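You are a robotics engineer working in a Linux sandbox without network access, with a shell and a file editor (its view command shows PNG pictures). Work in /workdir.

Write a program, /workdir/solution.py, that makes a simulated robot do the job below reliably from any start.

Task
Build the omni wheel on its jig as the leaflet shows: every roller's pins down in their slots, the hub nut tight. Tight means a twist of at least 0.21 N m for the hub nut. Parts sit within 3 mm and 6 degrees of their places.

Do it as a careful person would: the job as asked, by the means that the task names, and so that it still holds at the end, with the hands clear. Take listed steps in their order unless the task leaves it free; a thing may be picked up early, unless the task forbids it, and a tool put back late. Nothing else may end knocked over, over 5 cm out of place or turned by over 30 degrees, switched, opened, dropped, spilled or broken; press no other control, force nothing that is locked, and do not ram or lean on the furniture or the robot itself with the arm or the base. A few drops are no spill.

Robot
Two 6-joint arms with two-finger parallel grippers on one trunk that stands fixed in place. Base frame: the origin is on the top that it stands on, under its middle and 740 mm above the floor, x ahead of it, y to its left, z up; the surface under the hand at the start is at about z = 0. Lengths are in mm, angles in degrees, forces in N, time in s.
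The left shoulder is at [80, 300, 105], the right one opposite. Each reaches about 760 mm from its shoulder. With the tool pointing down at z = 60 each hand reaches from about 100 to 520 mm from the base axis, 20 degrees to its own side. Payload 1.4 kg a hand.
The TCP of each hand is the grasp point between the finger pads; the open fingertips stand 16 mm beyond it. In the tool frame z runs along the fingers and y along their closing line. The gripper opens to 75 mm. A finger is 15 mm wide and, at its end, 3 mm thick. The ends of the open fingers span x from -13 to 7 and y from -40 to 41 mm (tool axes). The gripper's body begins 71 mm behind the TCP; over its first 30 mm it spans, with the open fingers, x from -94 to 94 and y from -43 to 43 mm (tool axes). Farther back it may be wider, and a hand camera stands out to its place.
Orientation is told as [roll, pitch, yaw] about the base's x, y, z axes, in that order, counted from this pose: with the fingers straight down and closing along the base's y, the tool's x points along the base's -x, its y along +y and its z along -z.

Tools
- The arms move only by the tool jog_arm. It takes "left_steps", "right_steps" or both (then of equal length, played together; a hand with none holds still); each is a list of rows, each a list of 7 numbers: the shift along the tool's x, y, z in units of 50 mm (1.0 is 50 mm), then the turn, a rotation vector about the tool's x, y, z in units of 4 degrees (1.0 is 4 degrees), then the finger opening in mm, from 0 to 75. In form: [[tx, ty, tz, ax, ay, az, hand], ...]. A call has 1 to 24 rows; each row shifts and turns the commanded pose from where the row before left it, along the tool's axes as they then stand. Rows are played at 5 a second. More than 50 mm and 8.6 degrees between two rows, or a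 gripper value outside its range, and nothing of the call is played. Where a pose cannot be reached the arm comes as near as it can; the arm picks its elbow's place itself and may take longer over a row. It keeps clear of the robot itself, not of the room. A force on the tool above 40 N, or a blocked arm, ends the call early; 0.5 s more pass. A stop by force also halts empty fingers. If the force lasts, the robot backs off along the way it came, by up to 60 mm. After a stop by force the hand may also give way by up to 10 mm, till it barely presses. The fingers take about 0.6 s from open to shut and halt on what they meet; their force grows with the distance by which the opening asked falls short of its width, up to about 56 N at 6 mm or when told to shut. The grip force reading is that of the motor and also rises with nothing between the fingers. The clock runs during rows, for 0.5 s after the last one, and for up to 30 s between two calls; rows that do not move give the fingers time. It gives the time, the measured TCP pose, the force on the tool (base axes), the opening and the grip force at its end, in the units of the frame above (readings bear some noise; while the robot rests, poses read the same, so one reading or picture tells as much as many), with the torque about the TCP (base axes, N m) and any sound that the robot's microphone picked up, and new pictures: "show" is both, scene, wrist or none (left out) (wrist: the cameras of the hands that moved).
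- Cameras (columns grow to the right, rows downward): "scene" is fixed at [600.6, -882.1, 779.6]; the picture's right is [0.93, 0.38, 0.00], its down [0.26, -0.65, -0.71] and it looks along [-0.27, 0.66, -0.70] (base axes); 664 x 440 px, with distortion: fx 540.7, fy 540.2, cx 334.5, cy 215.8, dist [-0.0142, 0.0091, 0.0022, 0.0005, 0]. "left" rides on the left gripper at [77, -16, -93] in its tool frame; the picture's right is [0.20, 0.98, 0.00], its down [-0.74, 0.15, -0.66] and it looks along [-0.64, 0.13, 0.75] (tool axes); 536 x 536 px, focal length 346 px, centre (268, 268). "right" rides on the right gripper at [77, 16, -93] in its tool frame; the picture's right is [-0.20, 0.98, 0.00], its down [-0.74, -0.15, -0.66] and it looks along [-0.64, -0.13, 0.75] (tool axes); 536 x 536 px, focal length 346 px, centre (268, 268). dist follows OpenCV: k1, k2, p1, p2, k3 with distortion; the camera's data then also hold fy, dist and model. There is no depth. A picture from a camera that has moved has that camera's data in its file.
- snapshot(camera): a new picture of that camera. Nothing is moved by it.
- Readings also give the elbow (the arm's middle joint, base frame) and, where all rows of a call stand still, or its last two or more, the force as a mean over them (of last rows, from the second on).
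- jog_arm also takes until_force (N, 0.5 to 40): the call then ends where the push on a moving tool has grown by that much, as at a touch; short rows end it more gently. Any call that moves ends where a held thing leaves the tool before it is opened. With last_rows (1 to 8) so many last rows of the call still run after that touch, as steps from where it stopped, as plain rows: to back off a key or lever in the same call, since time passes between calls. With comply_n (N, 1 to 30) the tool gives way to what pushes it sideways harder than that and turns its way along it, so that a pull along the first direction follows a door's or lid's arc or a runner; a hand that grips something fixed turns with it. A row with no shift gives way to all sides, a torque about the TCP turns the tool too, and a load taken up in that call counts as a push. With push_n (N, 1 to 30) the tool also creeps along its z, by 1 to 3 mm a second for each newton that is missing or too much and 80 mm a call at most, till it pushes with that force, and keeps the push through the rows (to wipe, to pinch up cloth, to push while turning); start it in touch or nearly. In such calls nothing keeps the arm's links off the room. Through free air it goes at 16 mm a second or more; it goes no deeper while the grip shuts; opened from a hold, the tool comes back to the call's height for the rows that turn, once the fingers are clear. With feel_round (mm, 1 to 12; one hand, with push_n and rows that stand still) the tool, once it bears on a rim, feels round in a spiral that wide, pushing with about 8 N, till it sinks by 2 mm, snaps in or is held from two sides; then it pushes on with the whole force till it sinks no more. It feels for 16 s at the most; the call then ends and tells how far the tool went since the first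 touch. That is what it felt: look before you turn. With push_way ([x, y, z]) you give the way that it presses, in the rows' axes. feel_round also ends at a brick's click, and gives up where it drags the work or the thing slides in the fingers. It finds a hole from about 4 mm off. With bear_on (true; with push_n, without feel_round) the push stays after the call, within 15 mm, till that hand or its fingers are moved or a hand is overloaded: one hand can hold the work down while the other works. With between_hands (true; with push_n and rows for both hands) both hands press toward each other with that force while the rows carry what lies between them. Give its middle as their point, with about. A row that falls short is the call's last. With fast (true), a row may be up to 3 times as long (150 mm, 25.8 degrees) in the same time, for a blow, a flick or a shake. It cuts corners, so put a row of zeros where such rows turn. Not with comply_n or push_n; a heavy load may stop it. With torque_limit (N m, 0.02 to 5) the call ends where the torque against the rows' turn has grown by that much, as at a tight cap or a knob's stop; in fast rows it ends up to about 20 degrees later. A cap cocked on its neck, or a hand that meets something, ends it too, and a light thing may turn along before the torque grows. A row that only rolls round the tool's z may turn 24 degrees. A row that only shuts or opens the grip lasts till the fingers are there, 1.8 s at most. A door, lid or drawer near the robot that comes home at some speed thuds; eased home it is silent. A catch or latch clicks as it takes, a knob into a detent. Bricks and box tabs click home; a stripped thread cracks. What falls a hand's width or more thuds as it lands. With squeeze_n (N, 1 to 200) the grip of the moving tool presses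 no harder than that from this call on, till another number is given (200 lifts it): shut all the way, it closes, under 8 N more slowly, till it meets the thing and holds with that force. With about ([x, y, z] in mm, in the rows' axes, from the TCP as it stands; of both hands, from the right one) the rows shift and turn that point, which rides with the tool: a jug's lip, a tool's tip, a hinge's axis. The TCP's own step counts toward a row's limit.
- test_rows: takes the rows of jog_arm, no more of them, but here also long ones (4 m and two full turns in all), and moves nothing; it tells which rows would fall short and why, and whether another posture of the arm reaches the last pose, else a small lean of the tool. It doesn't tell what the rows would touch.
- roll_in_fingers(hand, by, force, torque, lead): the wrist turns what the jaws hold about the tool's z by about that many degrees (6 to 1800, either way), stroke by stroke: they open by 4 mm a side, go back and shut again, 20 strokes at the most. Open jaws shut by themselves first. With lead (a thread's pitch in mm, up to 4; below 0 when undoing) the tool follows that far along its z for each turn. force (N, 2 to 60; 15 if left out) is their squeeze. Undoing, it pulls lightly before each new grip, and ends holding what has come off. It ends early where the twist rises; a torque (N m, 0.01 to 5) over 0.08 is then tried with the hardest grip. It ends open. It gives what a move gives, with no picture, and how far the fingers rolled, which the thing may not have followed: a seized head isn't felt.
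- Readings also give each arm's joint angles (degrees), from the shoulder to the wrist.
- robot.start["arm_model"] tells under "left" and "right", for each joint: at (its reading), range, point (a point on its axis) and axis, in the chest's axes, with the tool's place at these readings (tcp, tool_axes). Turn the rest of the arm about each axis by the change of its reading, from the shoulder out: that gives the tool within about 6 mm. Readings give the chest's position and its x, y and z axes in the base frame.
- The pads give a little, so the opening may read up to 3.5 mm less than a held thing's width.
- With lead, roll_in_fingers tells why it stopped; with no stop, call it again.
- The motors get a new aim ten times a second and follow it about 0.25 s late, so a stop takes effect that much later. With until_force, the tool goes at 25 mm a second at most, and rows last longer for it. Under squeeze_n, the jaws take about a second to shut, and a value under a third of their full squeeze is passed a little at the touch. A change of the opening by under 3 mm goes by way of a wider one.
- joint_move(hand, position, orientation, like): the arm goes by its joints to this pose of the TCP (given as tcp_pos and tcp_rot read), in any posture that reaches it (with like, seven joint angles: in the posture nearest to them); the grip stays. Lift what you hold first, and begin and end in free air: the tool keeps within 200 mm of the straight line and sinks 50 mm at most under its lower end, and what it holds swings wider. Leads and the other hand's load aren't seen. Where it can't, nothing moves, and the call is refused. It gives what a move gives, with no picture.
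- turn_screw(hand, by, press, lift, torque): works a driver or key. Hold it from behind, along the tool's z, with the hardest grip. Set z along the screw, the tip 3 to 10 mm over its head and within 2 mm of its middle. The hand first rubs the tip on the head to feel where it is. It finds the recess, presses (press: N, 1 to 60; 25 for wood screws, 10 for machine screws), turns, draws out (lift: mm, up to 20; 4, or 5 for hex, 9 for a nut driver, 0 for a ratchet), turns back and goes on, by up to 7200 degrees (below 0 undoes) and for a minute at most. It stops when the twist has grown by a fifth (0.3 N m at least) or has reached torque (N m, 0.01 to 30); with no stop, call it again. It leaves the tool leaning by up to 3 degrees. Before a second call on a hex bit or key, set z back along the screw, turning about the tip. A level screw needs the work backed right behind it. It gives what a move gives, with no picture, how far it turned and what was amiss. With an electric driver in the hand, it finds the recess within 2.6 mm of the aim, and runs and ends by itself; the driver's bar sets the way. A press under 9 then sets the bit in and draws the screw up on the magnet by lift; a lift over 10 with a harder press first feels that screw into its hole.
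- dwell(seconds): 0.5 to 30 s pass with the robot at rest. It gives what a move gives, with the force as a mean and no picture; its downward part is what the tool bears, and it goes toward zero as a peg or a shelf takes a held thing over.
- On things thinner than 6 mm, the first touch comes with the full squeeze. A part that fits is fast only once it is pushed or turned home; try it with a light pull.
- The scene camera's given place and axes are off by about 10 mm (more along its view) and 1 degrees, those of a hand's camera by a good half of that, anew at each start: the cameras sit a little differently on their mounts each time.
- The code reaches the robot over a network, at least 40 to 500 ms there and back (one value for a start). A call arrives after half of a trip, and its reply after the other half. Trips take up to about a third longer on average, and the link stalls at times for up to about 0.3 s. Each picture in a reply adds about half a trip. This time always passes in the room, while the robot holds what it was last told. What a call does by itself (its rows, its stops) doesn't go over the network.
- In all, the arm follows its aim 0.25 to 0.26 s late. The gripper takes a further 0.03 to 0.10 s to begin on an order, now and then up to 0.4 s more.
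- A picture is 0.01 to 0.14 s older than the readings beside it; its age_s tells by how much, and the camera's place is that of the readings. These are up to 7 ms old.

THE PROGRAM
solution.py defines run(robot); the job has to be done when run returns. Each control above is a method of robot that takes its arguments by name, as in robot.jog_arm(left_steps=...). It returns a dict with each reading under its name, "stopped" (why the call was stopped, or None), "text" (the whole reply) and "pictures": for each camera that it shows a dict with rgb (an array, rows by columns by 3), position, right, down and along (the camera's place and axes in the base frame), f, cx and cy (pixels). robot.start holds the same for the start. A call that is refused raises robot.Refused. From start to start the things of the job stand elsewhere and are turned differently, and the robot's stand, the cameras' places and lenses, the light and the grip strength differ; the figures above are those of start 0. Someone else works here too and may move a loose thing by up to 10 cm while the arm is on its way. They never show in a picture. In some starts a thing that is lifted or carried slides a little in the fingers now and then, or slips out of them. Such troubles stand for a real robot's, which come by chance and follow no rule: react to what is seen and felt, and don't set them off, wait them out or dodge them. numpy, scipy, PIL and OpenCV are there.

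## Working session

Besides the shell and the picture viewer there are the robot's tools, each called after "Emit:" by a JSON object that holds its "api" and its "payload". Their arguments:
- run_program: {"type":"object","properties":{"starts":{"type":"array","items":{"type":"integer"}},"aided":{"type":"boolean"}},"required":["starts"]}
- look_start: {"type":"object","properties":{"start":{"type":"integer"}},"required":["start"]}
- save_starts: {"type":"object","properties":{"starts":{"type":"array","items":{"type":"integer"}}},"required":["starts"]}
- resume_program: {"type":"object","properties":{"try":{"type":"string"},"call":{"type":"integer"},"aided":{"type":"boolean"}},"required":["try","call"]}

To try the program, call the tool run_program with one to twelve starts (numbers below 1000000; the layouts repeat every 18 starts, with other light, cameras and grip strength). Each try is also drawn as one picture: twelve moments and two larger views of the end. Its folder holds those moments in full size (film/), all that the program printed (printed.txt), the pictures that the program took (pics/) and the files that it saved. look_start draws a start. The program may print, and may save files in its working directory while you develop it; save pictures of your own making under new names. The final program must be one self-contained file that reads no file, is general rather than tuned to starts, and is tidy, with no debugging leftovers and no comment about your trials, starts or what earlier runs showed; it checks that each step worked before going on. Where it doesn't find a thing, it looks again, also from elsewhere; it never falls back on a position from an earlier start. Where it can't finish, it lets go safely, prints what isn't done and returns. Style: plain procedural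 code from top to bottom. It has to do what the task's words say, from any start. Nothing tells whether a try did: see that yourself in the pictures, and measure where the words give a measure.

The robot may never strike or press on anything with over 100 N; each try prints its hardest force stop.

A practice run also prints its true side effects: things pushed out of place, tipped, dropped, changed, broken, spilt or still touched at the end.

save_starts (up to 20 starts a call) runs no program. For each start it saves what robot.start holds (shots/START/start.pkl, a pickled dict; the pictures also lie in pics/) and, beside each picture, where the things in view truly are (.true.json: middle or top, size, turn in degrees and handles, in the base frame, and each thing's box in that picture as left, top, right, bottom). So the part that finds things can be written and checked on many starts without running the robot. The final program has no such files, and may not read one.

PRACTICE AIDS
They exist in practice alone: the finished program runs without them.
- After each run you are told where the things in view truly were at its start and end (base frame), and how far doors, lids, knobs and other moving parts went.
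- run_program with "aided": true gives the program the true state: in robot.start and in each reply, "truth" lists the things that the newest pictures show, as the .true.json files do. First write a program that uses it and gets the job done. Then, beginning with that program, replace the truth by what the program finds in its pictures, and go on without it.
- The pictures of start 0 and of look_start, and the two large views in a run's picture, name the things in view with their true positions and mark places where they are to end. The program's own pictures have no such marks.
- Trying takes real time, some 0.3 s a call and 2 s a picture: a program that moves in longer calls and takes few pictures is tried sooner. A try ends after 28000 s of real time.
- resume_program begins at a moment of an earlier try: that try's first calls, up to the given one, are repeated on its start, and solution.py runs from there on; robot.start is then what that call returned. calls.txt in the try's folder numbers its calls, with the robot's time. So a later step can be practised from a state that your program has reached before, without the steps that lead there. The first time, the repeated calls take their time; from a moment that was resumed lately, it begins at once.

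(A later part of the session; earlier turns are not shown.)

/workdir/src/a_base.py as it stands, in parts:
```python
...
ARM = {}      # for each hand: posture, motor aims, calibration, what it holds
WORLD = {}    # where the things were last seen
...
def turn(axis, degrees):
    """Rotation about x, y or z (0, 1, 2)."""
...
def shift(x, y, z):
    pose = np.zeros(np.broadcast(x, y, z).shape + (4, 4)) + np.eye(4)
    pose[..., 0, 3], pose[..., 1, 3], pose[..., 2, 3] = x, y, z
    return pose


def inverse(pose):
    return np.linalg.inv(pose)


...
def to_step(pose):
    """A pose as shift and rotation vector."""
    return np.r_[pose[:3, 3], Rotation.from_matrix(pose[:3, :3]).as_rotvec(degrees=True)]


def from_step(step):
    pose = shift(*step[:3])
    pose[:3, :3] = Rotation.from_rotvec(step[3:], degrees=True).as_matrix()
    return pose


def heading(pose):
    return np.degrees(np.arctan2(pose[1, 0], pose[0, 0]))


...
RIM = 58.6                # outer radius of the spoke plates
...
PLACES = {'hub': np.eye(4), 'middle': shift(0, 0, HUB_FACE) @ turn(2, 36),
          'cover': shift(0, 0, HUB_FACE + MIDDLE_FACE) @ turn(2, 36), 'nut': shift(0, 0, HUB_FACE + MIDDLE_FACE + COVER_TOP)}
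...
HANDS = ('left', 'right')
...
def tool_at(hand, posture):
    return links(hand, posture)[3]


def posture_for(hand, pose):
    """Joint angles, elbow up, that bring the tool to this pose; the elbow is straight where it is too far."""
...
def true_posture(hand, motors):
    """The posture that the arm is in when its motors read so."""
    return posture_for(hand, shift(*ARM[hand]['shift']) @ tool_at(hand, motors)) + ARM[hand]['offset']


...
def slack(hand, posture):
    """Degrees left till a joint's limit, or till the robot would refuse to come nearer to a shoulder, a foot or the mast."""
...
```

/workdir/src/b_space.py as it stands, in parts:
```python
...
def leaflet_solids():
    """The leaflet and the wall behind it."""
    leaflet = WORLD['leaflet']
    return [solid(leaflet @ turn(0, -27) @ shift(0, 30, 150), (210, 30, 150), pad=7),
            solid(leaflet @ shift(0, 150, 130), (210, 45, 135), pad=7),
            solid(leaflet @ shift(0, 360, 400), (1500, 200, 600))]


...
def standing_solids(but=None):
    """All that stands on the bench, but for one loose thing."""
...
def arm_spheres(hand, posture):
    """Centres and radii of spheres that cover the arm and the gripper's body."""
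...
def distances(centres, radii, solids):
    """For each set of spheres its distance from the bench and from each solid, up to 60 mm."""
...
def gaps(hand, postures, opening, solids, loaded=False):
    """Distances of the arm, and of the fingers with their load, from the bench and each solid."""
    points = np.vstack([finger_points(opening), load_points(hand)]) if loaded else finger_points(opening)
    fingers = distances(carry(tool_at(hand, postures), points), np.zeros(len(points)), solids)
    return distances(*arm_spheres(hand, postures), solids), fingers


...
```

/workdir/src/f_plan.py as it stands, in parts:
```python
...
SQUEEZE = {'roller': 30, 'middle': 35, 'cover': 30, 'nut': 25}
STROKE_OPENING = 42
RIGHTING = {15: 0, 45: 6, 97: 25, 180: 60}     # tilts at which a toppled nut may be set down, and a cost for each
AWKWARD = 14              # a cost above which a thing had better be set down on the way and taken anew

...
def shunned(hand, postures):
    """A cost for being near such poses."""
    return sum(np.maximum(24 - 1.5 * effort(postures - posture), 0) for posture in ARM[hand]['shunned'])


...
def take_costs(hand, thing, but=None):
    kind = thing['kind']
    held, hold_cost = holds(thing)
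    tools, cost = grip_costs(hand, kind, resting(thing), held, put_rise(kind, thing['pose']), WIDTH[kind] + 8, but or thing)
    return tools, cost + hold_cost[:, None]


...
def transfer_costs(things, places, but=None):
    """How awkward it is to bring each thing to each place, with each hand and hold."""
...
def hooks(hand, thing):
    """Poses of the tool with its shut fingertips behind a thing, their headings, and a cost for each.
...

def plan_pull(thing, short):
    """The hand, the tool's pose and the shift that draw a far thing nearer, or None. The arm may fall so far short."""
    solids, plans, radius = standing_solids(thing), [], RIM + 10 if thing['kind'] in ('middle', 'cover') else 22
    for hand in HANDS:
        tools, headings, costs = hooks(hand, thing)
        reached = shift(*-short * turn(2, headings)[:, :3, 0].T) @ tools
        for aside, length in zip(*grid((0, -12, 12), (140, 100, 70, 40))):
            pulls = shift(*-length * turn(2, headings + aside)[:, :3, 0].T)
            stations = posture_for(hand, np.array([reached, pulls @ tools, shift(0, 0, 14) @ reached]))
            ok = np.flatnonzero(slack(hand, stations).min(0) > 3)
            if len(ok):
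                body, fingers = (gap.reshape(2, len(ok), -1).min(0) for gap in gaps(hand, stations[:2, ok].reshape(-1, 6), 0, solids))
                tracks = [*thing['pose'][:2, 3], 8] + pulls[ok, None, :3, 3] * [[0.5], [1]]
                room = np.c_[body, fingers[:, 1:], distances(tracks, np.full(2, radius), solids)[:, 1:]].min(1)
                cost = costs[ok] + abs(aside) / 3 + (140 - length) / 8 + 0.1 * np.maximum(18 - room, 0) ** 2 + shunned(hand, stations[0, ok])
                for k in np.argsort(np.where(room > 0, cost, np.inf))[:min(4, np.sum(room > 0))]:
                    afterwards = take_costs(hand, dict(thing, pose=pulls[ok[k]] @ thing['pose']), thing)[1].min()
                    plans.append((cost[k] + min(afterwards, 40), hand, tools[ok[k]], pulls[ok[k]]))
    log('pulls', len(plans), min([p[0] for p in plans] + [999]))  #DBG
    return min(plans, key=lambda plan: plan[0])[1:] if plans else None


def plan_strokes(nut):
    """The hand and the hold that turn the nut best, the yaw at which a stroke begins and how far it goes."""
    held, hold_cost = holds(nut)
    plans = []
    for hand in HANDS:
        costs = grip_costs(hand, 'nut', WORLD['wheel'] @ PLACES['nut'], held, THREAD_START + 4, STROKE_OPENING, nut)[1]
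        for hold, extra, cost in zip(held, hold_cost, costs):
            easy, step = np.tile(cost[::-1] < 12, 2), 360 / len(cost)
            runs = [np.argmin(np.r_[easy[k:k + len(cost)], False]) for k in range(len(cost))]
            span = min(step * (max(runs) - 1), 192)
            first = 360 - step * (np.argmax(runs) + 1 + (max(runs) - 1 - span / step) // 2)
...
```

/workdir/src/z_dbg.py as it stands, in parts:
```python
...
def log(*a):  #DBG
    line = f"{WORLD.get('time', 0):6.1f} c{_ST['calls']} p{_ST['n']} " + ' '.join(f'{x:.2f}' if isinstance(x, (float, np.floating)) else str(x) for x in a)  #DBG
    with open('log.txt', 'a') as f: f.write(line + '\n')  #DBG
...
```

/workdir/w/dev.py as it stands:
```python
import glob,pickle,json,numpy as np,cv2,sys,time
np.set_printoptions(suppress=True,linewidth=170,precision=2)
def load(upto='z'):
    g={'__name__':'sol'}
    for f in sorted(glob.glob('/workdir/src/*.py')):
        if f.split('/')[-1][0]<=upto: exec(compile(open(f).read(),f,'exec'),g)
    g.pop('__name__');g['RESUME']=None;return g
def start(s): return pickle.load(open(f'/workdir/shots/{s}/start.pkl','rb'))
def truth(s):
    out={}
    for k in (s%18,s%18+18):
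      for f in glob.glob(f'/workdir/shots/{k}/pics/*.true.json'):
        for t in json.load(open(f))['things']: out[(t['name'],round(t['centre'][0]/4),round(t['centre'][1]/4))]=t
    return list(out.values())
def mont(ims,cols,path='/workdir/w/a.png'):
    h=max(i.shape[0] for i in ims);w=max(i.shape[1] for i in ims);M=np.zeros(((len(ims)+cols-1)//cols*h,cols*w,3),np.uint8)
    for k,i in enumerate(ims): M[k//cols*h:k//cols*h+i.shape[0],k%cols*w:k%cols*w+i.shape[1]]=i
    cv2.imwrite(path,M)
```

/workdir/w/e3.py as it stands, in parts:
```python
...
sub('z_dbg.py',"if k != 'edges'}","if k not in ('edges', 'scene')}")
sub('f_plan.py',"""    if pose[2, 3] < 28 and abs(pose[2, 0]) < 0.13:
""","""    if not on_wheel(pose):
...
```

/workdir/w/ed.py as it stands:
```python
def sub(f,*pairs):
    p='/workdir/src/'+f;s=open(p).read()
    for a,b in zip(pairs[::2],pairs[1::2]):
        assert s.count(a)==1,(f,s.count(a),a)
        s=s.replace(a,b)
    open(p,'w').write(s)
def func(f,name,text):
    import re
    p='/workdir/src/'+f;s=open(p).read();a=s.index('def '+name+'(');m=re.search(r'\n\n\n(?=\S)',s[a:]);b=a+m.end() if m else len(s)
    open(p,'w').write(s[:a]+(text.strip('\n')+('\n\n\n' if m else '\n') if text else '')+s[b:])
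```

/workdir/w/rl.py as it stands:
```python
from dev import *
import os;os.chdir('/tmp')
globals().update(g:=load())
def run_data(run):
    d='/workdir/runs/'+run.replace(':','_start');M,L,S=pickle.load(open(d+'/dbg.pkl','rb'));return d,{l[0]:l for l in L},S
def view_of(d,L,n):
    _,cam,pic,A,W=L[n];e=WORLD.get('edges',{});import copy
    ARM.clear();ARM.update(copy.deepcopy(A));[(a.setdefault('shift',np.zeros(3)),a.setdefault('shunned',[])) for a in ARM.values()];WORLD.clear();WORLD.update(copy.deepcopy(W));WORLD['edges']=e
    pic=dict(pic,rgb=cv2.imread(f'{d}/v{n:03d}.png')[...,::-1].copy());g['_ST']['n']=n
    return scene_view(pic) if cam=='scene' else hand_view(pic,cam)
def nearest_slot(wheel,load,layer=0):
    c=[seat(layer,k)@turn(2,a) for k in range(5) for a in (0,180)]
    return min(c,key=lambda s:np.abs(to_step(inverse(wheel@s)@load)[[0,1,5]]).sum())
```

```bash
cd /workdir/w; cat > e1.py <<'E'
from ed import *
func('f_plan.py','plan_pull','''
def plan_pull(thing, short):
    """The hand, the tool's pose and the shift that draw a far thing nearer, or None. The arm may fall so far short.

    Arm, fingers and thing need room all along the way, and the arm also above it.
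    """
    solids, plans, radius = standing_solids(thing), [], RIM + 10 if thing['kind'] in ('middle', 'cover') else 22
    for hand in HANDS:
        tools, headings, costs = hooks(hand, thing)
        for aside in (0, -12, 12, 24):
            ways, ok, room = -turn(2, headings + aside)[:, :3, 0], np.arange(len(tools)), np.full(len(tools), 60.0)
            for length in range(short, 141, 10):
                pulls = shift(*length * ways[ok].T)
                stations = posture_for(hand, shift(0, 0, [[0], [PULL_RISE]]) @ pulls @ tools[ok])
                reached = slack(hand, stations).min(0) > 3
                ok, pulls, stations = ok[reached], pulls[reached], stations[:, reached]
                if not len(ok):
                    break
                body, fingers = (gap.reshape(2, len(ok), -1).min(0) for gap in gaps(hand, stations.reshape(-1, 6), 0, solids))
                track = distances([*thing['pose'][:2, 3], 8] + pulls[:, None, :3, 3], np.array([radius]), solids)
                room[ok] = np.c_[room[ok], body, fingers[:, 1:], track[:, 1:] + 60 * (length < 30)].min(1)
                ok, pulls = ok[room[ok] > 0], pulls[room[ok] > 0]
                if length >= 40 and (length - short) % 30 == 10:
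                    cost = costs[ok] + abs(aside) / 3 + (140 - length) / 8 + 0.1 * np.maximum(18 - room[ok], 0) ** 2
                    cost += shunned(hand, posture_for(hand, tools[ok]))
                    for k in np.argsort(cost)[:4]:
                        afterwards = take_costs(hand, dict(thing, pose=pulls[k] @ thing['pose']), thing)[1].min()
                        plans.append((cost[k] + min(afterwards, 40), hand, tools[ok[k]], pulls[k]))
                        WORLD.setdefault('pl', []).append((plans[-1][0], hand, aside, length, room[ok[k]], headings[ok[k]], afterwards, posture_for(hand, tools[ok[k]]).round()))  #DBG
    log('pulls', len(plans), min([p[0] for p in plans] + [999]))  #DBG
    return min(plans, key=lambda plan: plan[0])[1:] if plans else None
''')
sub('f_plan.py',"STROKE_OPENING = 42\n","STROKE_OPENING = 42\nPULL_RISE = 14            # the fingertips come down so far behind a thing that is to be drawn nearer\n")
E
python3 e1.py; cat > lf2.py <<'E'
from rl import *
for run,n in (('046:141',162),('046:159',143),('046:177',140)):
    d,L,S=run_data(run); v=view_of(d,L,n+1)
    th=[t for t in WORLD['loose'] if t['kind']=='nut'][0]
    print(run,th['pose'][:3,3],WORLD['leaflet'][:3,3])
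    for short in (0,12):
        WORLD['pl']=[]
        t=time.time(); p=plan_pull(th,short); print(short,time.time()-t,len(WORLD['pl']))
        for x in sorted(WORLD['pl'],key=lambda x:x[0])[:8]: print('  ',[round(float(a),1) if isinstance(a,(float,np.floating)) else a for a in x])
E
python3 lf2.py
```

```text
046:141 [746.4 243.4  -1.5] [404.0 252.0   0.0]
0 0.6993799209594727 27
   [97.5, 'left', 24, 40, 7.8, -14.7, 13.5, array([-7.0, 70.0, 39.0, 20.0,  6.0, 90.0])]
   [98.5, 'left', 12, 40, 6.8, -14.7, 16.4, array([-7.0, 70.0, 39.0, 20.0,  6.0, 90.0])]
   [101.3, 'left', 24, 40, 7.4, -14.7, 13.5, array([-7.0, 67.0, 47.0, 12.0,  6.0, 90.0])]
   [107.1, 'left', 12, 40, 5.3, -14.7, 16.4, array([-7.0, 72.0, 32.0, 28.0,  6.0, 90.0])]
   [108.3, 'left', 24, 40, 5.3, -14.7, 13.5, array([-7.0, 72.0, 32.0, 28.0,  6.0, 90.0])]
   [109.1, 'left', 24, 40, 6.1, -14.7, 13.5, array([-7.0, 68.0, 43.0, 18.0,  6.0, 90.0])]
   [110.1, 'left', 0, 40, 2.4, -14.7, 15.3, array([-7.0, 72.0, 32.0, 28.0,  6.0, 90.0])]
   [110.2, 'left', 24, 130, 6.4, 35.3, 12.5, array([ -9.0,  75.0,  30.0,  28.0, -36.0, -93.0])]
12 0.6721038818359375 25
   [112.1, 'left', 24, 52, 5.6, 15.3, 12.8, array([ -5.0,  75.0,  26.0,  30.0, -15.0, -78.0])]
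   [112.5, 'left', 24, 112, 6.4, 35.3, 12.4, array([ -9.0,  75.0,  30.0,  28.0, -36.0, -93.0])]
   [116.2, 'left', 24, 82, 6.4, 35.3, 12.4, array([ -9.0,  75.0,  30.0,  28.0, -36.0, -93.0])]
   [120.5, 'left', 24, 112, 4.4, 35.3, 12.4, array([ -9.0,  71.0,  40.0,  18.0, -38.0, -91.0])]
   [120.8, 'left', 12, 112, 4.6, 45.3, 12.4, array([ -12.0,   80.0,   22.0,   31.0,  -48.0, -100.0])]
   [121.2, 'left', 24, 52, 1.3, -14.7, 24.4, array([-7.0, 76.0, 25.0, 31.0,  6.0, 90.0])]
   [124.2, 'left', 24, 82, 4.4, 35.3, 12.4, array([ -9.0,  71.0,  40.0,  18.0, -38.0, -91.0])]
   [124.5, 'left', 12, 82, 4.6, 45.3, 12.4, array([ -12.0,   80.0,   22.0,   31.0,  -48.0, -100.0])]
046:159 [748.5 242.2  -1.2] [401.0 252.0   0.0]
0 0.806952953338623 32
   [95.9, 'left', 12, 40, 6.7, -14.8, 13.6, array([-7.0, 71.0, 37.0, 21.0,  6.0, 90.0])]
   [103.3, 'left', 12, 40, 6.9, -14.8, 13.6, array([-7.0, 69.0, 41.0, 19.0,  6.0, 90.0])]
   [105.3, 'left', 12, 40, 4.1, -14.8, 13.6, array([-7.0, 68.0, 46.0, 13.0,  7.0, 90.0])]
   [106.1, 'left', 0, 40, 1.7, -14.8, 13.8, array([-7.0, 71.0, 37.0, 21.0,  6.0, 90.0])]
   [107.8, 'left', 24, 130, 9.0, 35.2, 12.5, array([-10.0,  72.0,  37.0,  20.0, -38.0, -91.0])]
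   [109.4, 'left', 12, 40, 6.4, -14.8, 13.6, array([-7.0, 71.0, 34.0, 27.0,  6.0, 90.0])]
   [109.9, 'left', 24, 40, 8.3, -14.8, 24.0, array([-7.0, 68.0, 46.0, 13.0,  7.0, 90.0])]
   [110.4, 'left', 24, 40, 6.7, -14.8, 24.0, array([-7.0, 71.0, 37.0, 21.0,  6.0, 90.0])]
12 0.8513157367706299 36
   [100.9, 'left', 24, 52, 6.6, -14.8, 18.8, array([-7.0, 79.0, 18.0, 35.0,  6.0, 90.0])]
   [104.4, 'left', 24, 112, 10.6, 35.2, 12.4, array([ -9.0,  77.0,  26.0,  30.0, -36.0, -93.0])]
   [106.3, 'left', 12, 52, 5.2, -14.8, 25.0, array([-7.0, 79.0, 18.0, 35.0,  6.0, 90.0])]
   [109.5, 'left', 24, 112, 9.3, 35.2, 12.4, array([-10.0,  72.0,  37.0,  20.0, -38.0, -91.0])]
   [111.4, 'left', 24, 52, 3.7, -14.8, 18.8, array([-7.0, 71.0, 37.0, 21.0,  6.0, 90.0])]
   [114.4, 'left', 24, 112, 9.3, 35.2, 12.4, array([ -9.0,  74.0,  31.0,  27.0, -36.0, -93.0])]
   [115.9, 'left', 24, 112, 7.5, 35.2, 12.4, array([-10.0,  70.0,  44.0,  11.0, -39.0, -89.0])]
   [117.7, 'left', 12, 52, 2.3, -14.8, 25.0, array([-7.0, 71.0, 37.0, 21.0,  6.0, 90.0])]
046:177 [745.1 244.3  -0.1] [401.0 255.0   0.0]
0 0.7013647556304932 26
   [93.3, 'left', 24, 40, 9.9, -14.6, 13.3, array([-7.0, 69.0, 41.0, 19.0,  6.0, 90.0])]
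   [99.6, 'left', 12, 40, 5.6, -14.6, 14.7, array([-7.0, 69.0, 41.0, 19.0,  6.0, 90.0])]
   [99.8, 'left', 12, 40, 7.7, -14.6, 14.7, array([-7.0, 71.0, 34.0, 27.0,  6.0, 90.0])]
   [100.0, 'left', 24, 40, 8.9, -14.6, 13.3, array([-7.0, 71.0, 34.0, 27.0,  6.0, 90.0])]
   [104.2, 'left', 24, 40, 6.0, -14.6, 13.3, array([-7.0, 66.0, 49.0, 11.0,  6.0, 90.0])]
   [109.8, 'left', 24, 130, 6.6, 35.4, 12.5, array([ -9.0,  74.0,  32.0,  27.0, -36.0, -93.0])]
   [111.1, 'left', 12, 40, 4.3, -14.6, 14.7, array([-7.0, 67.0, 44.0, 18.0,  6.0, 90.0])]
   [112.2, 'left', 0, 40, 1.4, -14.6, 14.0, array([-7.0, 71.0, 34.0, 27.0,  6.0, 90.0])]
12 0.7153642177581787 24
   [111.3, 'left', 24, 112, 6.9, 35.4, 12.4, array([ -9.0,  74.0,  32.0,  27.0, -36.0, -93.0])]
   [113.3, 'left', 24, 52, 5.1, 15.4, 12.8, array([ -5.0,  74.0,  29.0,  28.0, -15.0, -78.0])]
   [114.4, 'left', 24, 52, 1.3, -14.6, 17.4, array([-7.0, 74.0, 28.0, 30.0,  6.0, 90.0])]
   [115.0, 'left', 24, 82, 6.9, 35.4, 12.4, array([ -9.0,  74.0,  32.0,  27.0, -36.0, -93.0])]
   [118.5, 'left', 24, 112, 5.1, 35.4, 12.4, array([ -9.0,  70.0,  41.0,  18.0, -38.0, -91.0])]
   [120.5, 'left', 12, 112, 4.7, 45.4, 12.4, array([ -12.0,   78.0,   26.0,   29.0,  -48.0, -100.0])]
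   [121.9, 'left', 24, 52, 0.5, -14.6, 17.4, array([-7.0, 80.0, 14.0, 41.0,  6.0, 91.0])]
   [122.2, 'left', 24, 82, 5.1, 35.4, 12.4, array([ -9.0,  70.0,  41.0,  18.0, -38.0, -91.0])]
```

```bash
cd /workdir/w; cat > au1.py <<'E'
from rl import *
import re
runs=[r for pat in sys.argv[1:] for r in sorted(glob.glob(f'/workdir/runs/{pat}_start*/dbg.pkl'))]
for f in runs:
    name=f.split('/')[-2]; s=int(name.split('start')[1])
    M,L,S=pickle.load(open(f,'rb'))
    _,cam,pic,A,W=L[-1]; ARM.clear();ARM.update(A);WORLD.clear();WORLD.update(W)
    t=[x for x in truth(s) if x['name']=='leaflet'][0]
    T=shift(*t['centre'][:2],0)@turn(2,t['yaw'])@shift(0,-96.5,0)
    err=to_step(inverse(T)@WORLD['leaflet'])
    sol=leaflet_solids()[:2]
    out=[]
    for i,(hand,before,prev,here,after,shake,touch) in enumerate(M):
        a,b=true_posture(hand,before),true_posture(hand,here); p=true_posture(hand,prev)
        ta,tb=tool_at(hand,a),tool_at(hand,b)
        if np.linalg.norm((tool_at(hand,p)-tb)[:3,3])<16 and np.linalg.norm((ta-tb)[:3,3])<160:
            w=to_step(inverse(ta)@tb); path=posture_for(hand,np.array([ta@from_step(w*k) for k in np.linspace(0,1,8)]))
        else: path=np.linspace(p,b,12)
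        body,fin=gaps(hand,path,40,sol)
        out.append((min(body[:,1:].min(),fin[:,1:].min()),i,hand,tb[:3,3].round()))
    out.sort(key=lambda x:x[0])
    print(name,s%18,'err',err[[0,1,5]].round(),'|',' '.join(f'{o[0]:.0f}@{o[1]}{o[2][0]}{o[3].astype(int).tolist()}' for o in out[:3]))
E
python3 au1.py 044 046 040 041 042
```

```text
Traceback (most recent call last):
  File "/workdir/w/au1.py", line 8, in <module>
    t=[x for x in truth(s) if x['name']=='leaflet'][0]
      ~~~~~~~~~~~~~~~~~~~~~~~~~~~~~~~~~~~~~~~~~~~~~^^^
IndexError: list index out of range
```

```bash
cd /workdir/w; ls ../shots | head -60 | tr '\n' ' '; python3 - <<'E'
from dev import *
for s in range(18): print(s,[(x['centre'],x['yaw']) for x in truth(s) if x['name']=='leaflet'], len(truth(s)))
E
```

```text
0 1 10 1000 1001 1002 1003 1004 1005 1006 1007 1008 1009 1010 1011 1012 1013 1014 1015 1016 1017 1018 1019 1020 1021 1022 1023 1024 1025 1026 1027 1028 1029 1030 1031 1032 1033 1034 1035 1036 1037 1038 1039 1040 1041 1042 1043 1044 1045 1046 1047 1048 1049 1050 1051 1052 1053 1054 1055 1056 0 [] 16
1 [([621.0, -227.0, 133.0], -90.0)] 16
2 [] 16
3 [([636.0, -58.0, 133.0], -140.0)] 17
4 [([541.0, -153.0, 133.0], -131.0)] 16
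5 [([355.0, -348.0, 133.0], -173.0)] 16
6 [] 16
7 [([526.0, -152.0, 133.0], -134.0)] 16
8 [] 16
9 [] 16
10 [([569.0, -120.0, 133.0], -139.0)] 16
11 [] 16
12 [] 16
13 [([602.0, 100.0, 133.0], -42.0)] 17
14 [] 16
15 [([400.0, 355.0, 133.0], -3.0)] 16
16 [] 16
17 [] 16
```

```bash
cd /workdir/w; python3 - <<'E'
s=open('au1.py').read()
s=s.replace("""    t=[x for x in truth(s) if x['name']=='leaflet'][0]
    T=shift(*t['centre'][:2],0)@turn(2,t['yaw'])@shift(0,-96.5,0)
""","""    t=[x for x in truth(s) if x['name']=='leaflet']
    T=shift(*t[0]['centre'][:2],0)@turn(2,t[0]['yaw'])@shift(0,-96.5,0) if t else WORLD['leaflet']
""").replace("'err',err[[0,1,5]].round()","'err',err[[0,1,5]].round() if t else None")
open('au1.py','w').write(s)
E
python3 au1.py 044 046 040 041 042
```

```text
044_start124 16 err None | 45@183r[796, -268, 15] 47@184r[659, -299, 15] 52@182r[796, -268, 32]
044_start125 17 err None | -20@1r[287, -248, 175] 26@156r[276, -23, 124] 27@157r[241, -268, 163]
044_start126 0 err None | -3@0l[293, 296, 179] 29@16l[284, 305, 170] 50@85l[305, 1, 121]
044_start127 1 err [-11.0   2.0  -2.0] | 22@182r[447, -333, 49] 22@180r[447, -333, 28] 22@181r[447, -333, 28]
044_start128 2 err None | 13@209l[346, -177, 31] 13@211l[346, -177, 54] 13@210l[346, -177, 31]
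044_start129 3 err [ 4.0 -2.0 -1.0] | 54@16r[269, -219, 170] 60@0l[389, 296, 171] 60@1r[293, -296, 180]
044_start130 4 err [ 7.0 -3.0  0.0] | -15@1r[294, -296, 177] 45@185r[185, -166, 124] 52@3r[151, -460, 163]
044_start131 5 err [-7.0 -2.0 -1.0] | 26@93r[688, 27, 44] 26@94r[688, 27, 27] 26@95r[562, -32, 27]
044_start132 6 err None | -2@0l[288, 247, 172] 16@11l[365, -122, 174] 60@1r[386, -295, 178]
044_start133 7 err [-14.0   5.0   0.0] | 29@90r[280, -343, 170] 32@35r[280, -343, 170] 34@169r[284, -90, 124]
044_start134 8 err None | 58@11l[356, -126, 188] 60@0l[286, 248, 177] 60@1r[390, -295, 174]
044_start135 9 err None | 22@0l[286, 247, 176] 50@112l[343, -114, 143] 52@11l[318, -87, 193]
046_start141 15 err [ 9.0 -6.0 -1.0] | -26@201l[637, 189, 15] -2@197l[740, 236, 55] -1@198l[750, 240, 45]
046_start159 15 err [ 6.0 -6.0 -1.0] | -26@183l[637, 187, 17] 1@179l[740, 234, 53] 2@180l[749, 240, 45]
046_start177 15 err [ 6.0 -3.0 -2.0] | -25@174l[636, 187, 15] -1@170l[738, 237, 55] 0@171l[749, 241, 45]
040_start113 5 err [ 5.0 -4.0 -0.0] | 25@157r[666, -30, 67] 26@172r[666, -31, 66] 26@147r[665, -32, 51]
040_start123 15 err [19.0 -9.0 -2.0] | 26@194l[596, 205, 218] 27@195l[300, 300, 318] 46@12l[300, 300, 318]
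041_start113 5 err [ 5.0 -4.0 -0.0] | 21@6r[730, -38, 27] 22@7r[652, -101, 27] 24@5r[725, -45, 51]
042_start113 5 err [ 5.0 -4.0 -0.0] | 24@4r[723, -5, 43] 24@6r[625, -25, 26] 24@5r[723, -5, 26]
```

```bash
cd /workdir/w; cat > au2.py <<'E'
from rl import *
for name in ('044_start125','044_start130','044_start126','044_start132'):
    M,L,S=pickle.load(open(f'/workdir/runs/{name}/dbg.pkl','rb'))
    _,cam,pic,A,W=L[-1]; ARM.clear();ARM.update(A);WORLD.clear();WORLD.update(W)
    sol=leaflet_solids()[:2]
    print(name,'leaflet',WORLD['leaflet'][:3,3].round(),heading(WORLD['leaflet']))
    for hand,before,prev,here,after,shake,touch in M[:2]:
        for q in np.linspace(true_posture(hand,before),true_posture(hand,here),3):
            c,r=arm_spheres(hand,q)
            ds=np.array([distances(c[None,i:i+1],r[i:i+1],sol)[0,1:] for i in range(len(r))])
            i,j=np.unravel_index(ds.argmin(),ds.shape)
            print('  ',hand,ds.min().round(1),'sphere',i,'solid',j,(inverse(WORLD['leaflet'])@[*c[i],1])[:3].round(),r[i], 'fingers',gaps(hand,q[None],75,sol)[1][0,1:].min().round(1))
E
python3 au2.py; cat > cmpfilm.py <<'E'
import sys,cv2,numpy as np,glob
from dev import mont
ims=[]
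for pat in sys.argv[1:]:
  for f in sorted(glob.glob(f'/workdir/runs/{pat}/film.png')):
    im=cv2.imread(f); a=im[0:200,0:320]; b=im[400:600,960:1280]
    g=lambda x:cv2.cvtColor(x,cv2.COLOR_BGR2GRAY)
    o=np.dstack([g(b),g(b),g(a)]); o=cv2.resize(o,None,fx=1.25,fy=1.25,interpolation=cv2.INTER_CUBIC)
    cv2.putText(o,f.split('/')[-2]+' L%d'%(int(f.split('/')[-2].split('start')[1])%18),(3,243),0,.5,(0,255,255),1); ims.append(o)
mont(ims,4)
E
python3 cmpfilm.py '044_start*' '045_start*'
```

```text
044_start125 leaflet [491.0  -9.0   0.0] -138.0
   left 60.0 sphere 0 solid 0 [  72.0 -479.0  187.0] 38.0 fingers 60.0
   left 60.0 sphere 0 solid 0 [  77.0 -484.0  190.0] 38.0 fingers 60.0
   left 60.0 sphere 0 solid 0 [  82.0 -488.0  192.0] 38.0 fingers 60.0
   right -20.4 sphere 11 solid 1 [200.0 119.0 294.0] 42.0 fingers 18.3
   right 13.2 sphere 28 solid 1 [251.0  96.0 255.0] 22.0 fingers 40.2
   right 31.8 sphere 14 solid 1 [230.0  65.0 266.0] 6.0 fingers 60.0
044_start130 leaflet [461.0 -93.0   0.0] -130.99999999999997
   left 60.0 sphere 0 solid 0 [ -73.0 -513.0  185.0] 38.0 fingers 60.0
   left 60.0 sphere 0 solid 0 [ -68.0 -519.0  188.0] 38.0 fingers 60.0
   left 60.0 sphere 0 solid 0 [ -63.0 -525.0  191.0] 38.0 fingers 60.0
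   right -15.4 sphere 11 solid 1 [179.0 103.0 299.0] 42.0 fingers 22.8
   right 10.5 sphere 28 solid 1 [213.0  66.0 259.0] 22.0 fingers 36.0
   right 28.1 sphere 12 solid 1 [247.0  88.0 271.0] 6.0 fingers 58.8
044_start126 leaflet [524.0  42.0   0.0] -40.00000000000002
   left -3.3 sphere 11 solid 0 [-241.0  129.0  300.0] 42.0 fingers 38.8
   left 40.3 sphere 11 solid 1 [-261.0  113.0  339.0] 42.0 fingers 59.0
   left 60.0 sphere 0 solid 0 [-516.0  -97.0  194.0] 38.0 fingers 60.0
   right 60.0 sphere 0 solid 0 [ -92.0 -524.0  187.0] 38.0 fingers 60.0
   right 60.0 sphere 0 solid 0 [ -98.0 -529.0  190.0] 38.0 fingers 60.0
   right 60.0 sphere 0 solid 0 [-104.0 -534.0  192.0] 38.0 fingers 60.0
044_start132 leaflet [515.0 -27.0   0.0] -45.00000000000003
   left -2.3 sphere 11 solid 1 [-250.0  121.0  289.0] 42.0 fingers 51.3
   left 37.9 sphere 11 solid 1 [-270.0  108.0  328.0] 42.0 fingers 60.0
   left 60.0 sphere 0 solid 0 [-545.0  -85.0  194.0] 38.0 fingers 60.0
   right 60.0 sphere 0 solid 0 [ -91.0 -477.0  189.0] 38.0 fingers 60.0
   right 60.0 sphere 0 solid 0 [ -96.0 -482.0  191.0] 38.0 fingers 60.0
   right 60.0 sphere 0 solid 0 [-101.0 -487.0  193.0] 38.0 fingers 60.0
```

View /workdir/w/a.png

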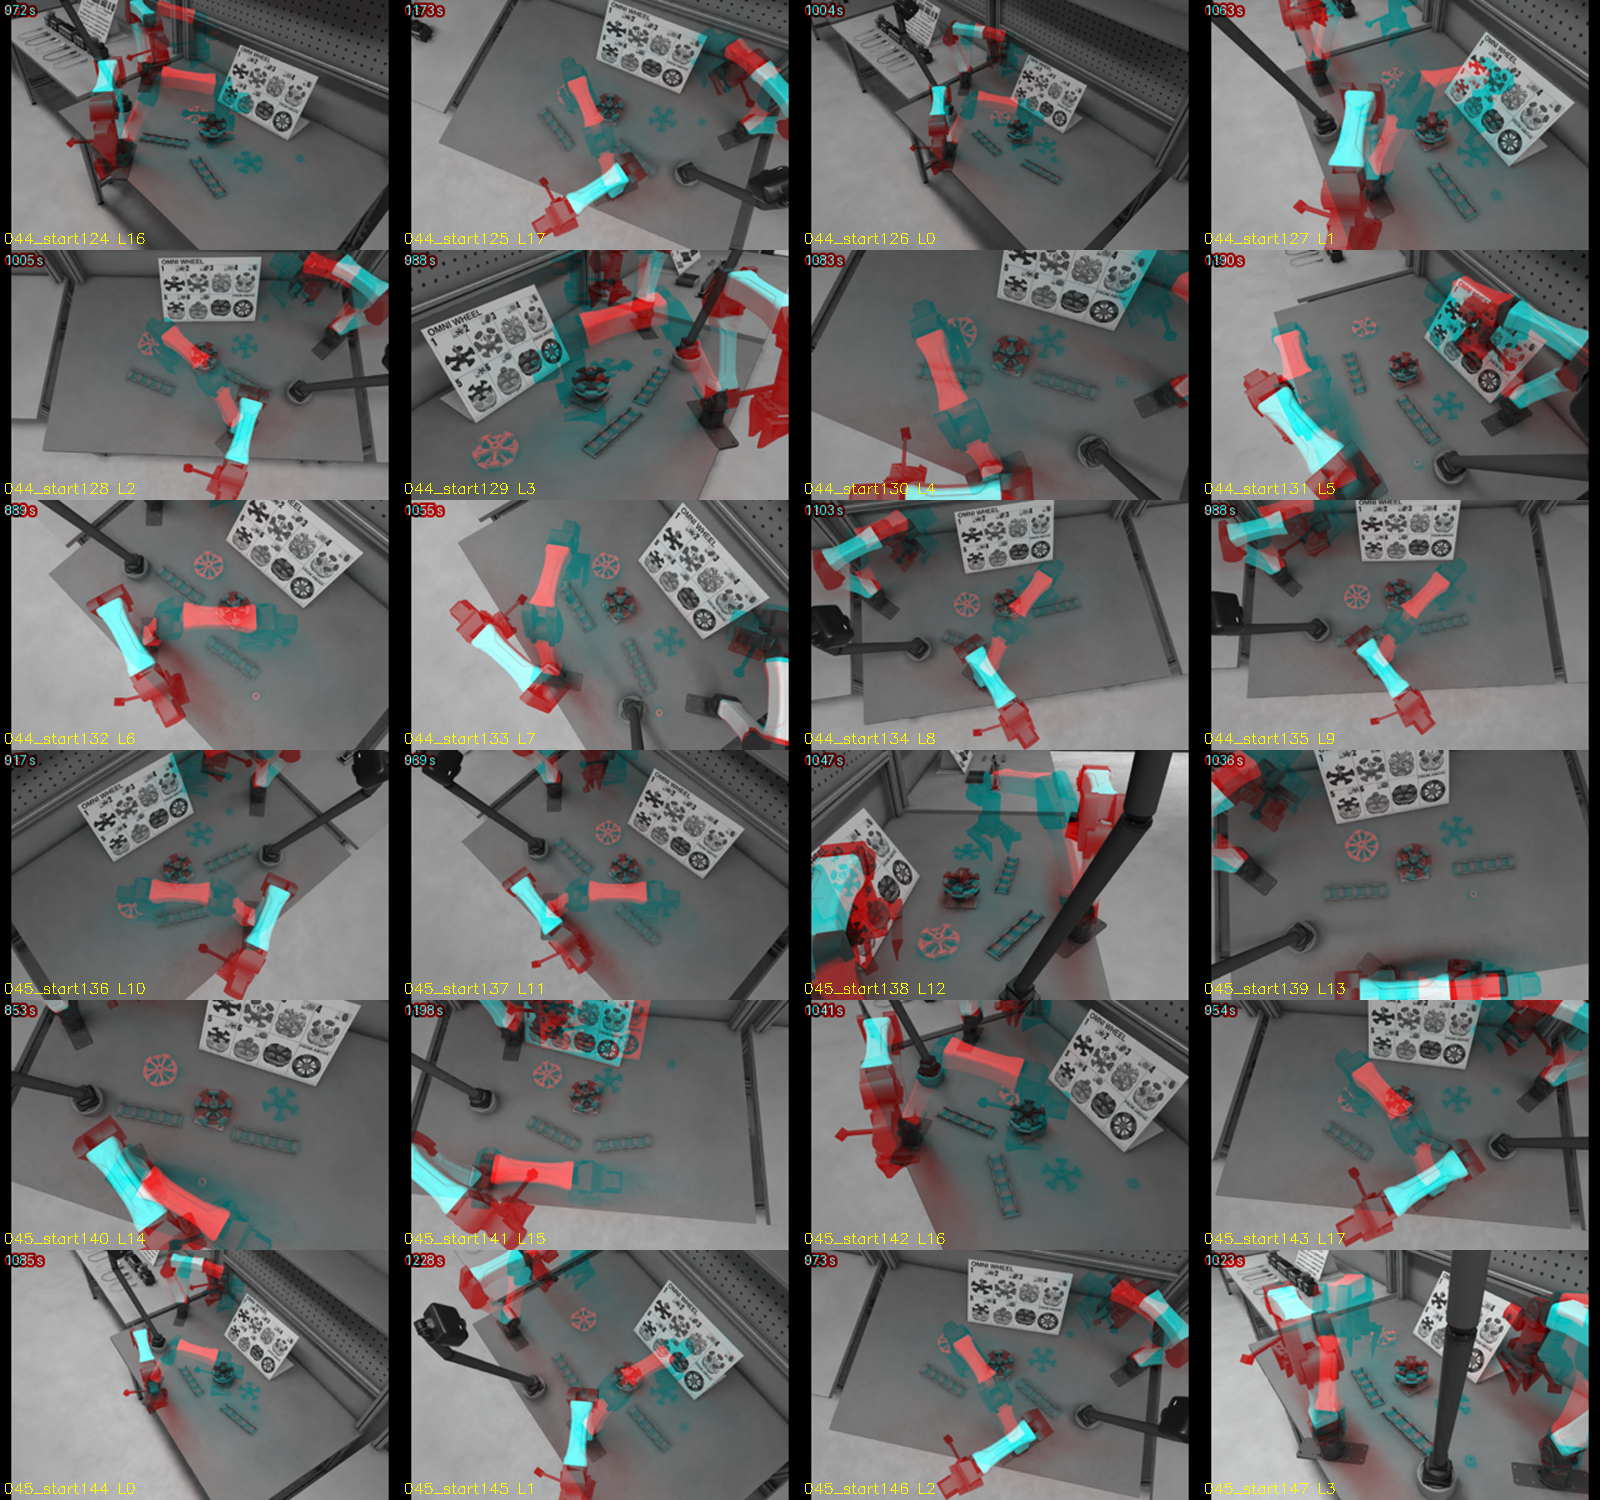

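```bash
cd /workdir/w; cat > lf3.py <<'E'
from rl import *
def true_sol():
    old=WORLD['leaflet']; WORLD['leaflet']=shift(403,357,0)@turn(2,-3)@shift(0,-96.5,0); s=[(a,b,c,0) for a,b,c,_ in leaflet_solids()]; WORLD['leaflet']=old; return s
def g_(q,sol):
    c,r=arm_spheres('left',q)
    ds=np.array([distances(c[None,i:i+1],r[i:i+1],sol)[0,1:] for i in range(len(r))]); i,j=np.unravel_index(ds.argmin(),ds.shape); return f'{ds.min():.0f}(s{i})'
for run,n in (('046:141',162),('046:159',143),('046:177',140),('040:123',None)):
    d,L,S=run_data(run)
    if n is None: n=max(k for k in L if any(t['kind']=='nut' and t['sure'] for t in L[k][4]['loose']))-1
    v=view_of(d,L,n+1)
    th=[t for t in WORLD['loose'] if t['kind']=='nut'][0]
    print(run,th['pose'][:3,3],WORLD['leaflet'][:3,3])
    WORLD['pl']=[]
    t=time.time(); p=plan_pull(th,0) or plan_pull(th,12) or plan_pull(th,24); print('t',time.time()-t)
    if p is None: print('NONE'); continue
    hand,tool,pull=p
    print(' pull',pull[:3,3],posture_for(hand,tool).round())
    for sol in (leaflet_solids(),true_sol()):
        print('   hover',[g_(posture_for(hand,shift(0,0,14)@tool@shift(0,0,-b)),sol) for b in (37,29,20,0)],'pull',[g_(posture_for(hand,shift(*(pull[:3,3]*f))@tool),sol) for f in (0,.25,.5,.75,1)],'lift',g_(posture_for(hand,shift(0,0,30)@pull@tool),sol))
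    th2=dict(th,pose=pull@th['pose'],failed=0); WORLD['loose']=[t for t in WORLD['loose'] if t is not th]+[th2]
    costs=transfer_costs([th2],[WORLD['wheel']@PLACES['nut']],th2)[0,0]
    print('   transfer',costs.round(0))
    tools,cost=take_costs('left',th2); print('   take',cost.min(1).round())
    h=costs[0].argmin() if np.isfinite(costs[0]).any() else cost.min(1).argmin(); tl=tools[h,cost[h].argmin()]
    print('   posture',posture_for(hand,tl).round())
    for sol in (leaflet_solids(),true_sol()):
        print('   hover',[g_(posture_for(hand,shift(0,0,8)@tl@shift(0,0,-b)),sol) for b in (40,28,12,0)],'lift',g_(posture_for(hand,shift(0,0,22)@tl),sol))
E
python3 lf3.py
```

```text
046:141 [746.4 243.4  -1.5] [404.0 252.0   0.0]
t 0.7934367656707764
 pull [-39.5  -6.5  -0.0] [-7.0 70.0 39.0 20.0  6.0 90.0]
   hover ['19(s1)', '17(s1)', '14(s1)', '8(s1)'] pull ['8(s1)', '12(s1)', '16(s1)', '15(s27)', '10(s33)'] lift 10(s33)
   hover ['27(s0)', '25(s0)', '23(s0)', '17(s0)'] pull ['17(s0)', '21(s0)', '24(s0)', '27(s0)', '25(s33)'] lift 25(s33)
   transfer [[ inf  inf  inf  inf  inf  inf  inf  inf  inf 14.0  inf  inf]
 [ inf  inf  inf  inf  inf  inf  inf  inf  inf  inf  inf  inf]]
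   take [ inf  inf  inf  inf  inf  inf  inf  inf  inf 14.0  inf  inf]
   posture [ -8.0  66.0  36.0  35.0 -14.0 -15.0]
   hover ['18(s26)', '12(s26)', '9(s26)', '12(s26)'] lift 14(s1)
   hover ['34(s0)', '31(s0)', '26(s0)', '22(s0)'] lift 21(s0)
046:159 [748.5 242.2  -1.2] [401.0 252.0   0.0]
t 0.9876706600189209
 pull [-40.0   2.0  -0.0] [-7.0 71.0 37.0 21.0  6.0 90.0]
   hover ['18(s1)', '16(s1)', '14(s1)', '7(s1)'] pull ['7(s1)', '11(s1)', '13(s10)', '12(s27)', '9(s27)'] lift 14(s33)
   hover ['27(s0)', '25(s0)', '22(s0)', '16(s0)'] pull ['16(s0)', '20(s0)', '23(s0)', '26(s0)', '27(s33)'] lift 27(s33)
   transfer [[ inf  inf  inf  inf  inf  inf  inf  inf  inf 14.0  inf  inf]
 [ inf  inf  inf  inf  inf  inf  inf  inf  inf  inf  inf  inf]]
   take [ inf  inf  inf  inf  inf  inf  inf  inf  inf 14.0  inf  inf]
   posture [ -8.0  66.0  35.0  35.0 -14.0 -14.0]
   hover ['11(s26)', '7(s26)', '8(s26)', '13(s0)'] lift 12(s0)
   hover ['29(s26)', '25(s26)', '25(s26)', '21(s0)'] lift 20(s0)
046:177 [745.1 244.3  -0.1] [401.0 255.0   0.0]
t 0.9109411239624023
 pull [-39.5  -6.5  -0.0] [-7.0 69.0 41.0 19.0  6.0 90.0]
   hover ['20(s33)', '21(s33)', '20(s10)', '14(s1)'] pull ['11(s10)', '13(s10)', '15(s10)', '14(s27)', '10(s33)'] lift 10(s33)
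   hover ['28(s0)', '26(s0)', '23(s0)', '18(s0)'] pull ['17(s0)', '21(s0)', '24(s0)', '27(s0)', '24(s33)'] lift 24(s33)
   transfer [[ inf  inf  inf  inf  inf  inf  inf  inf  inf 14.0  inf  inf]
 [ inf  inf  inf  inf  inf  inf  inf  inf  inf  inf  inf  inf]]
   take [ inf  inf  inf  inf  inf  inf  inf  inf  inf 13.0  inf  inf]
   posture [ -8.0  65.0  37.0  34.0 -14.0 -15.0]
   hover ['16(s26)', '11(s26)', '9(s26)', '12(s26)'] lift 15(s26)
   hover ['34(s0)', '30(s26)', '27(s0)', '23(s0)'] lift 22(s0)Traceback (most recent call last):
  File "/workdir/w/lf3.py", line 9, in <module>
    if n is None: n=max(k for k in L if any(t['kind']=='nut' and t['sure'] for t in L[k][4]['loose']))-1
                    ~~~^^^^^^^^^^^^^^^^^^^^^^^^^^^^^^^^^^^^^^^^^^^^^^^^^^^^^^^^^^^^^^^^^^^^^^^^^^^^^^^
ValueError: max() iterable argument is empty
```

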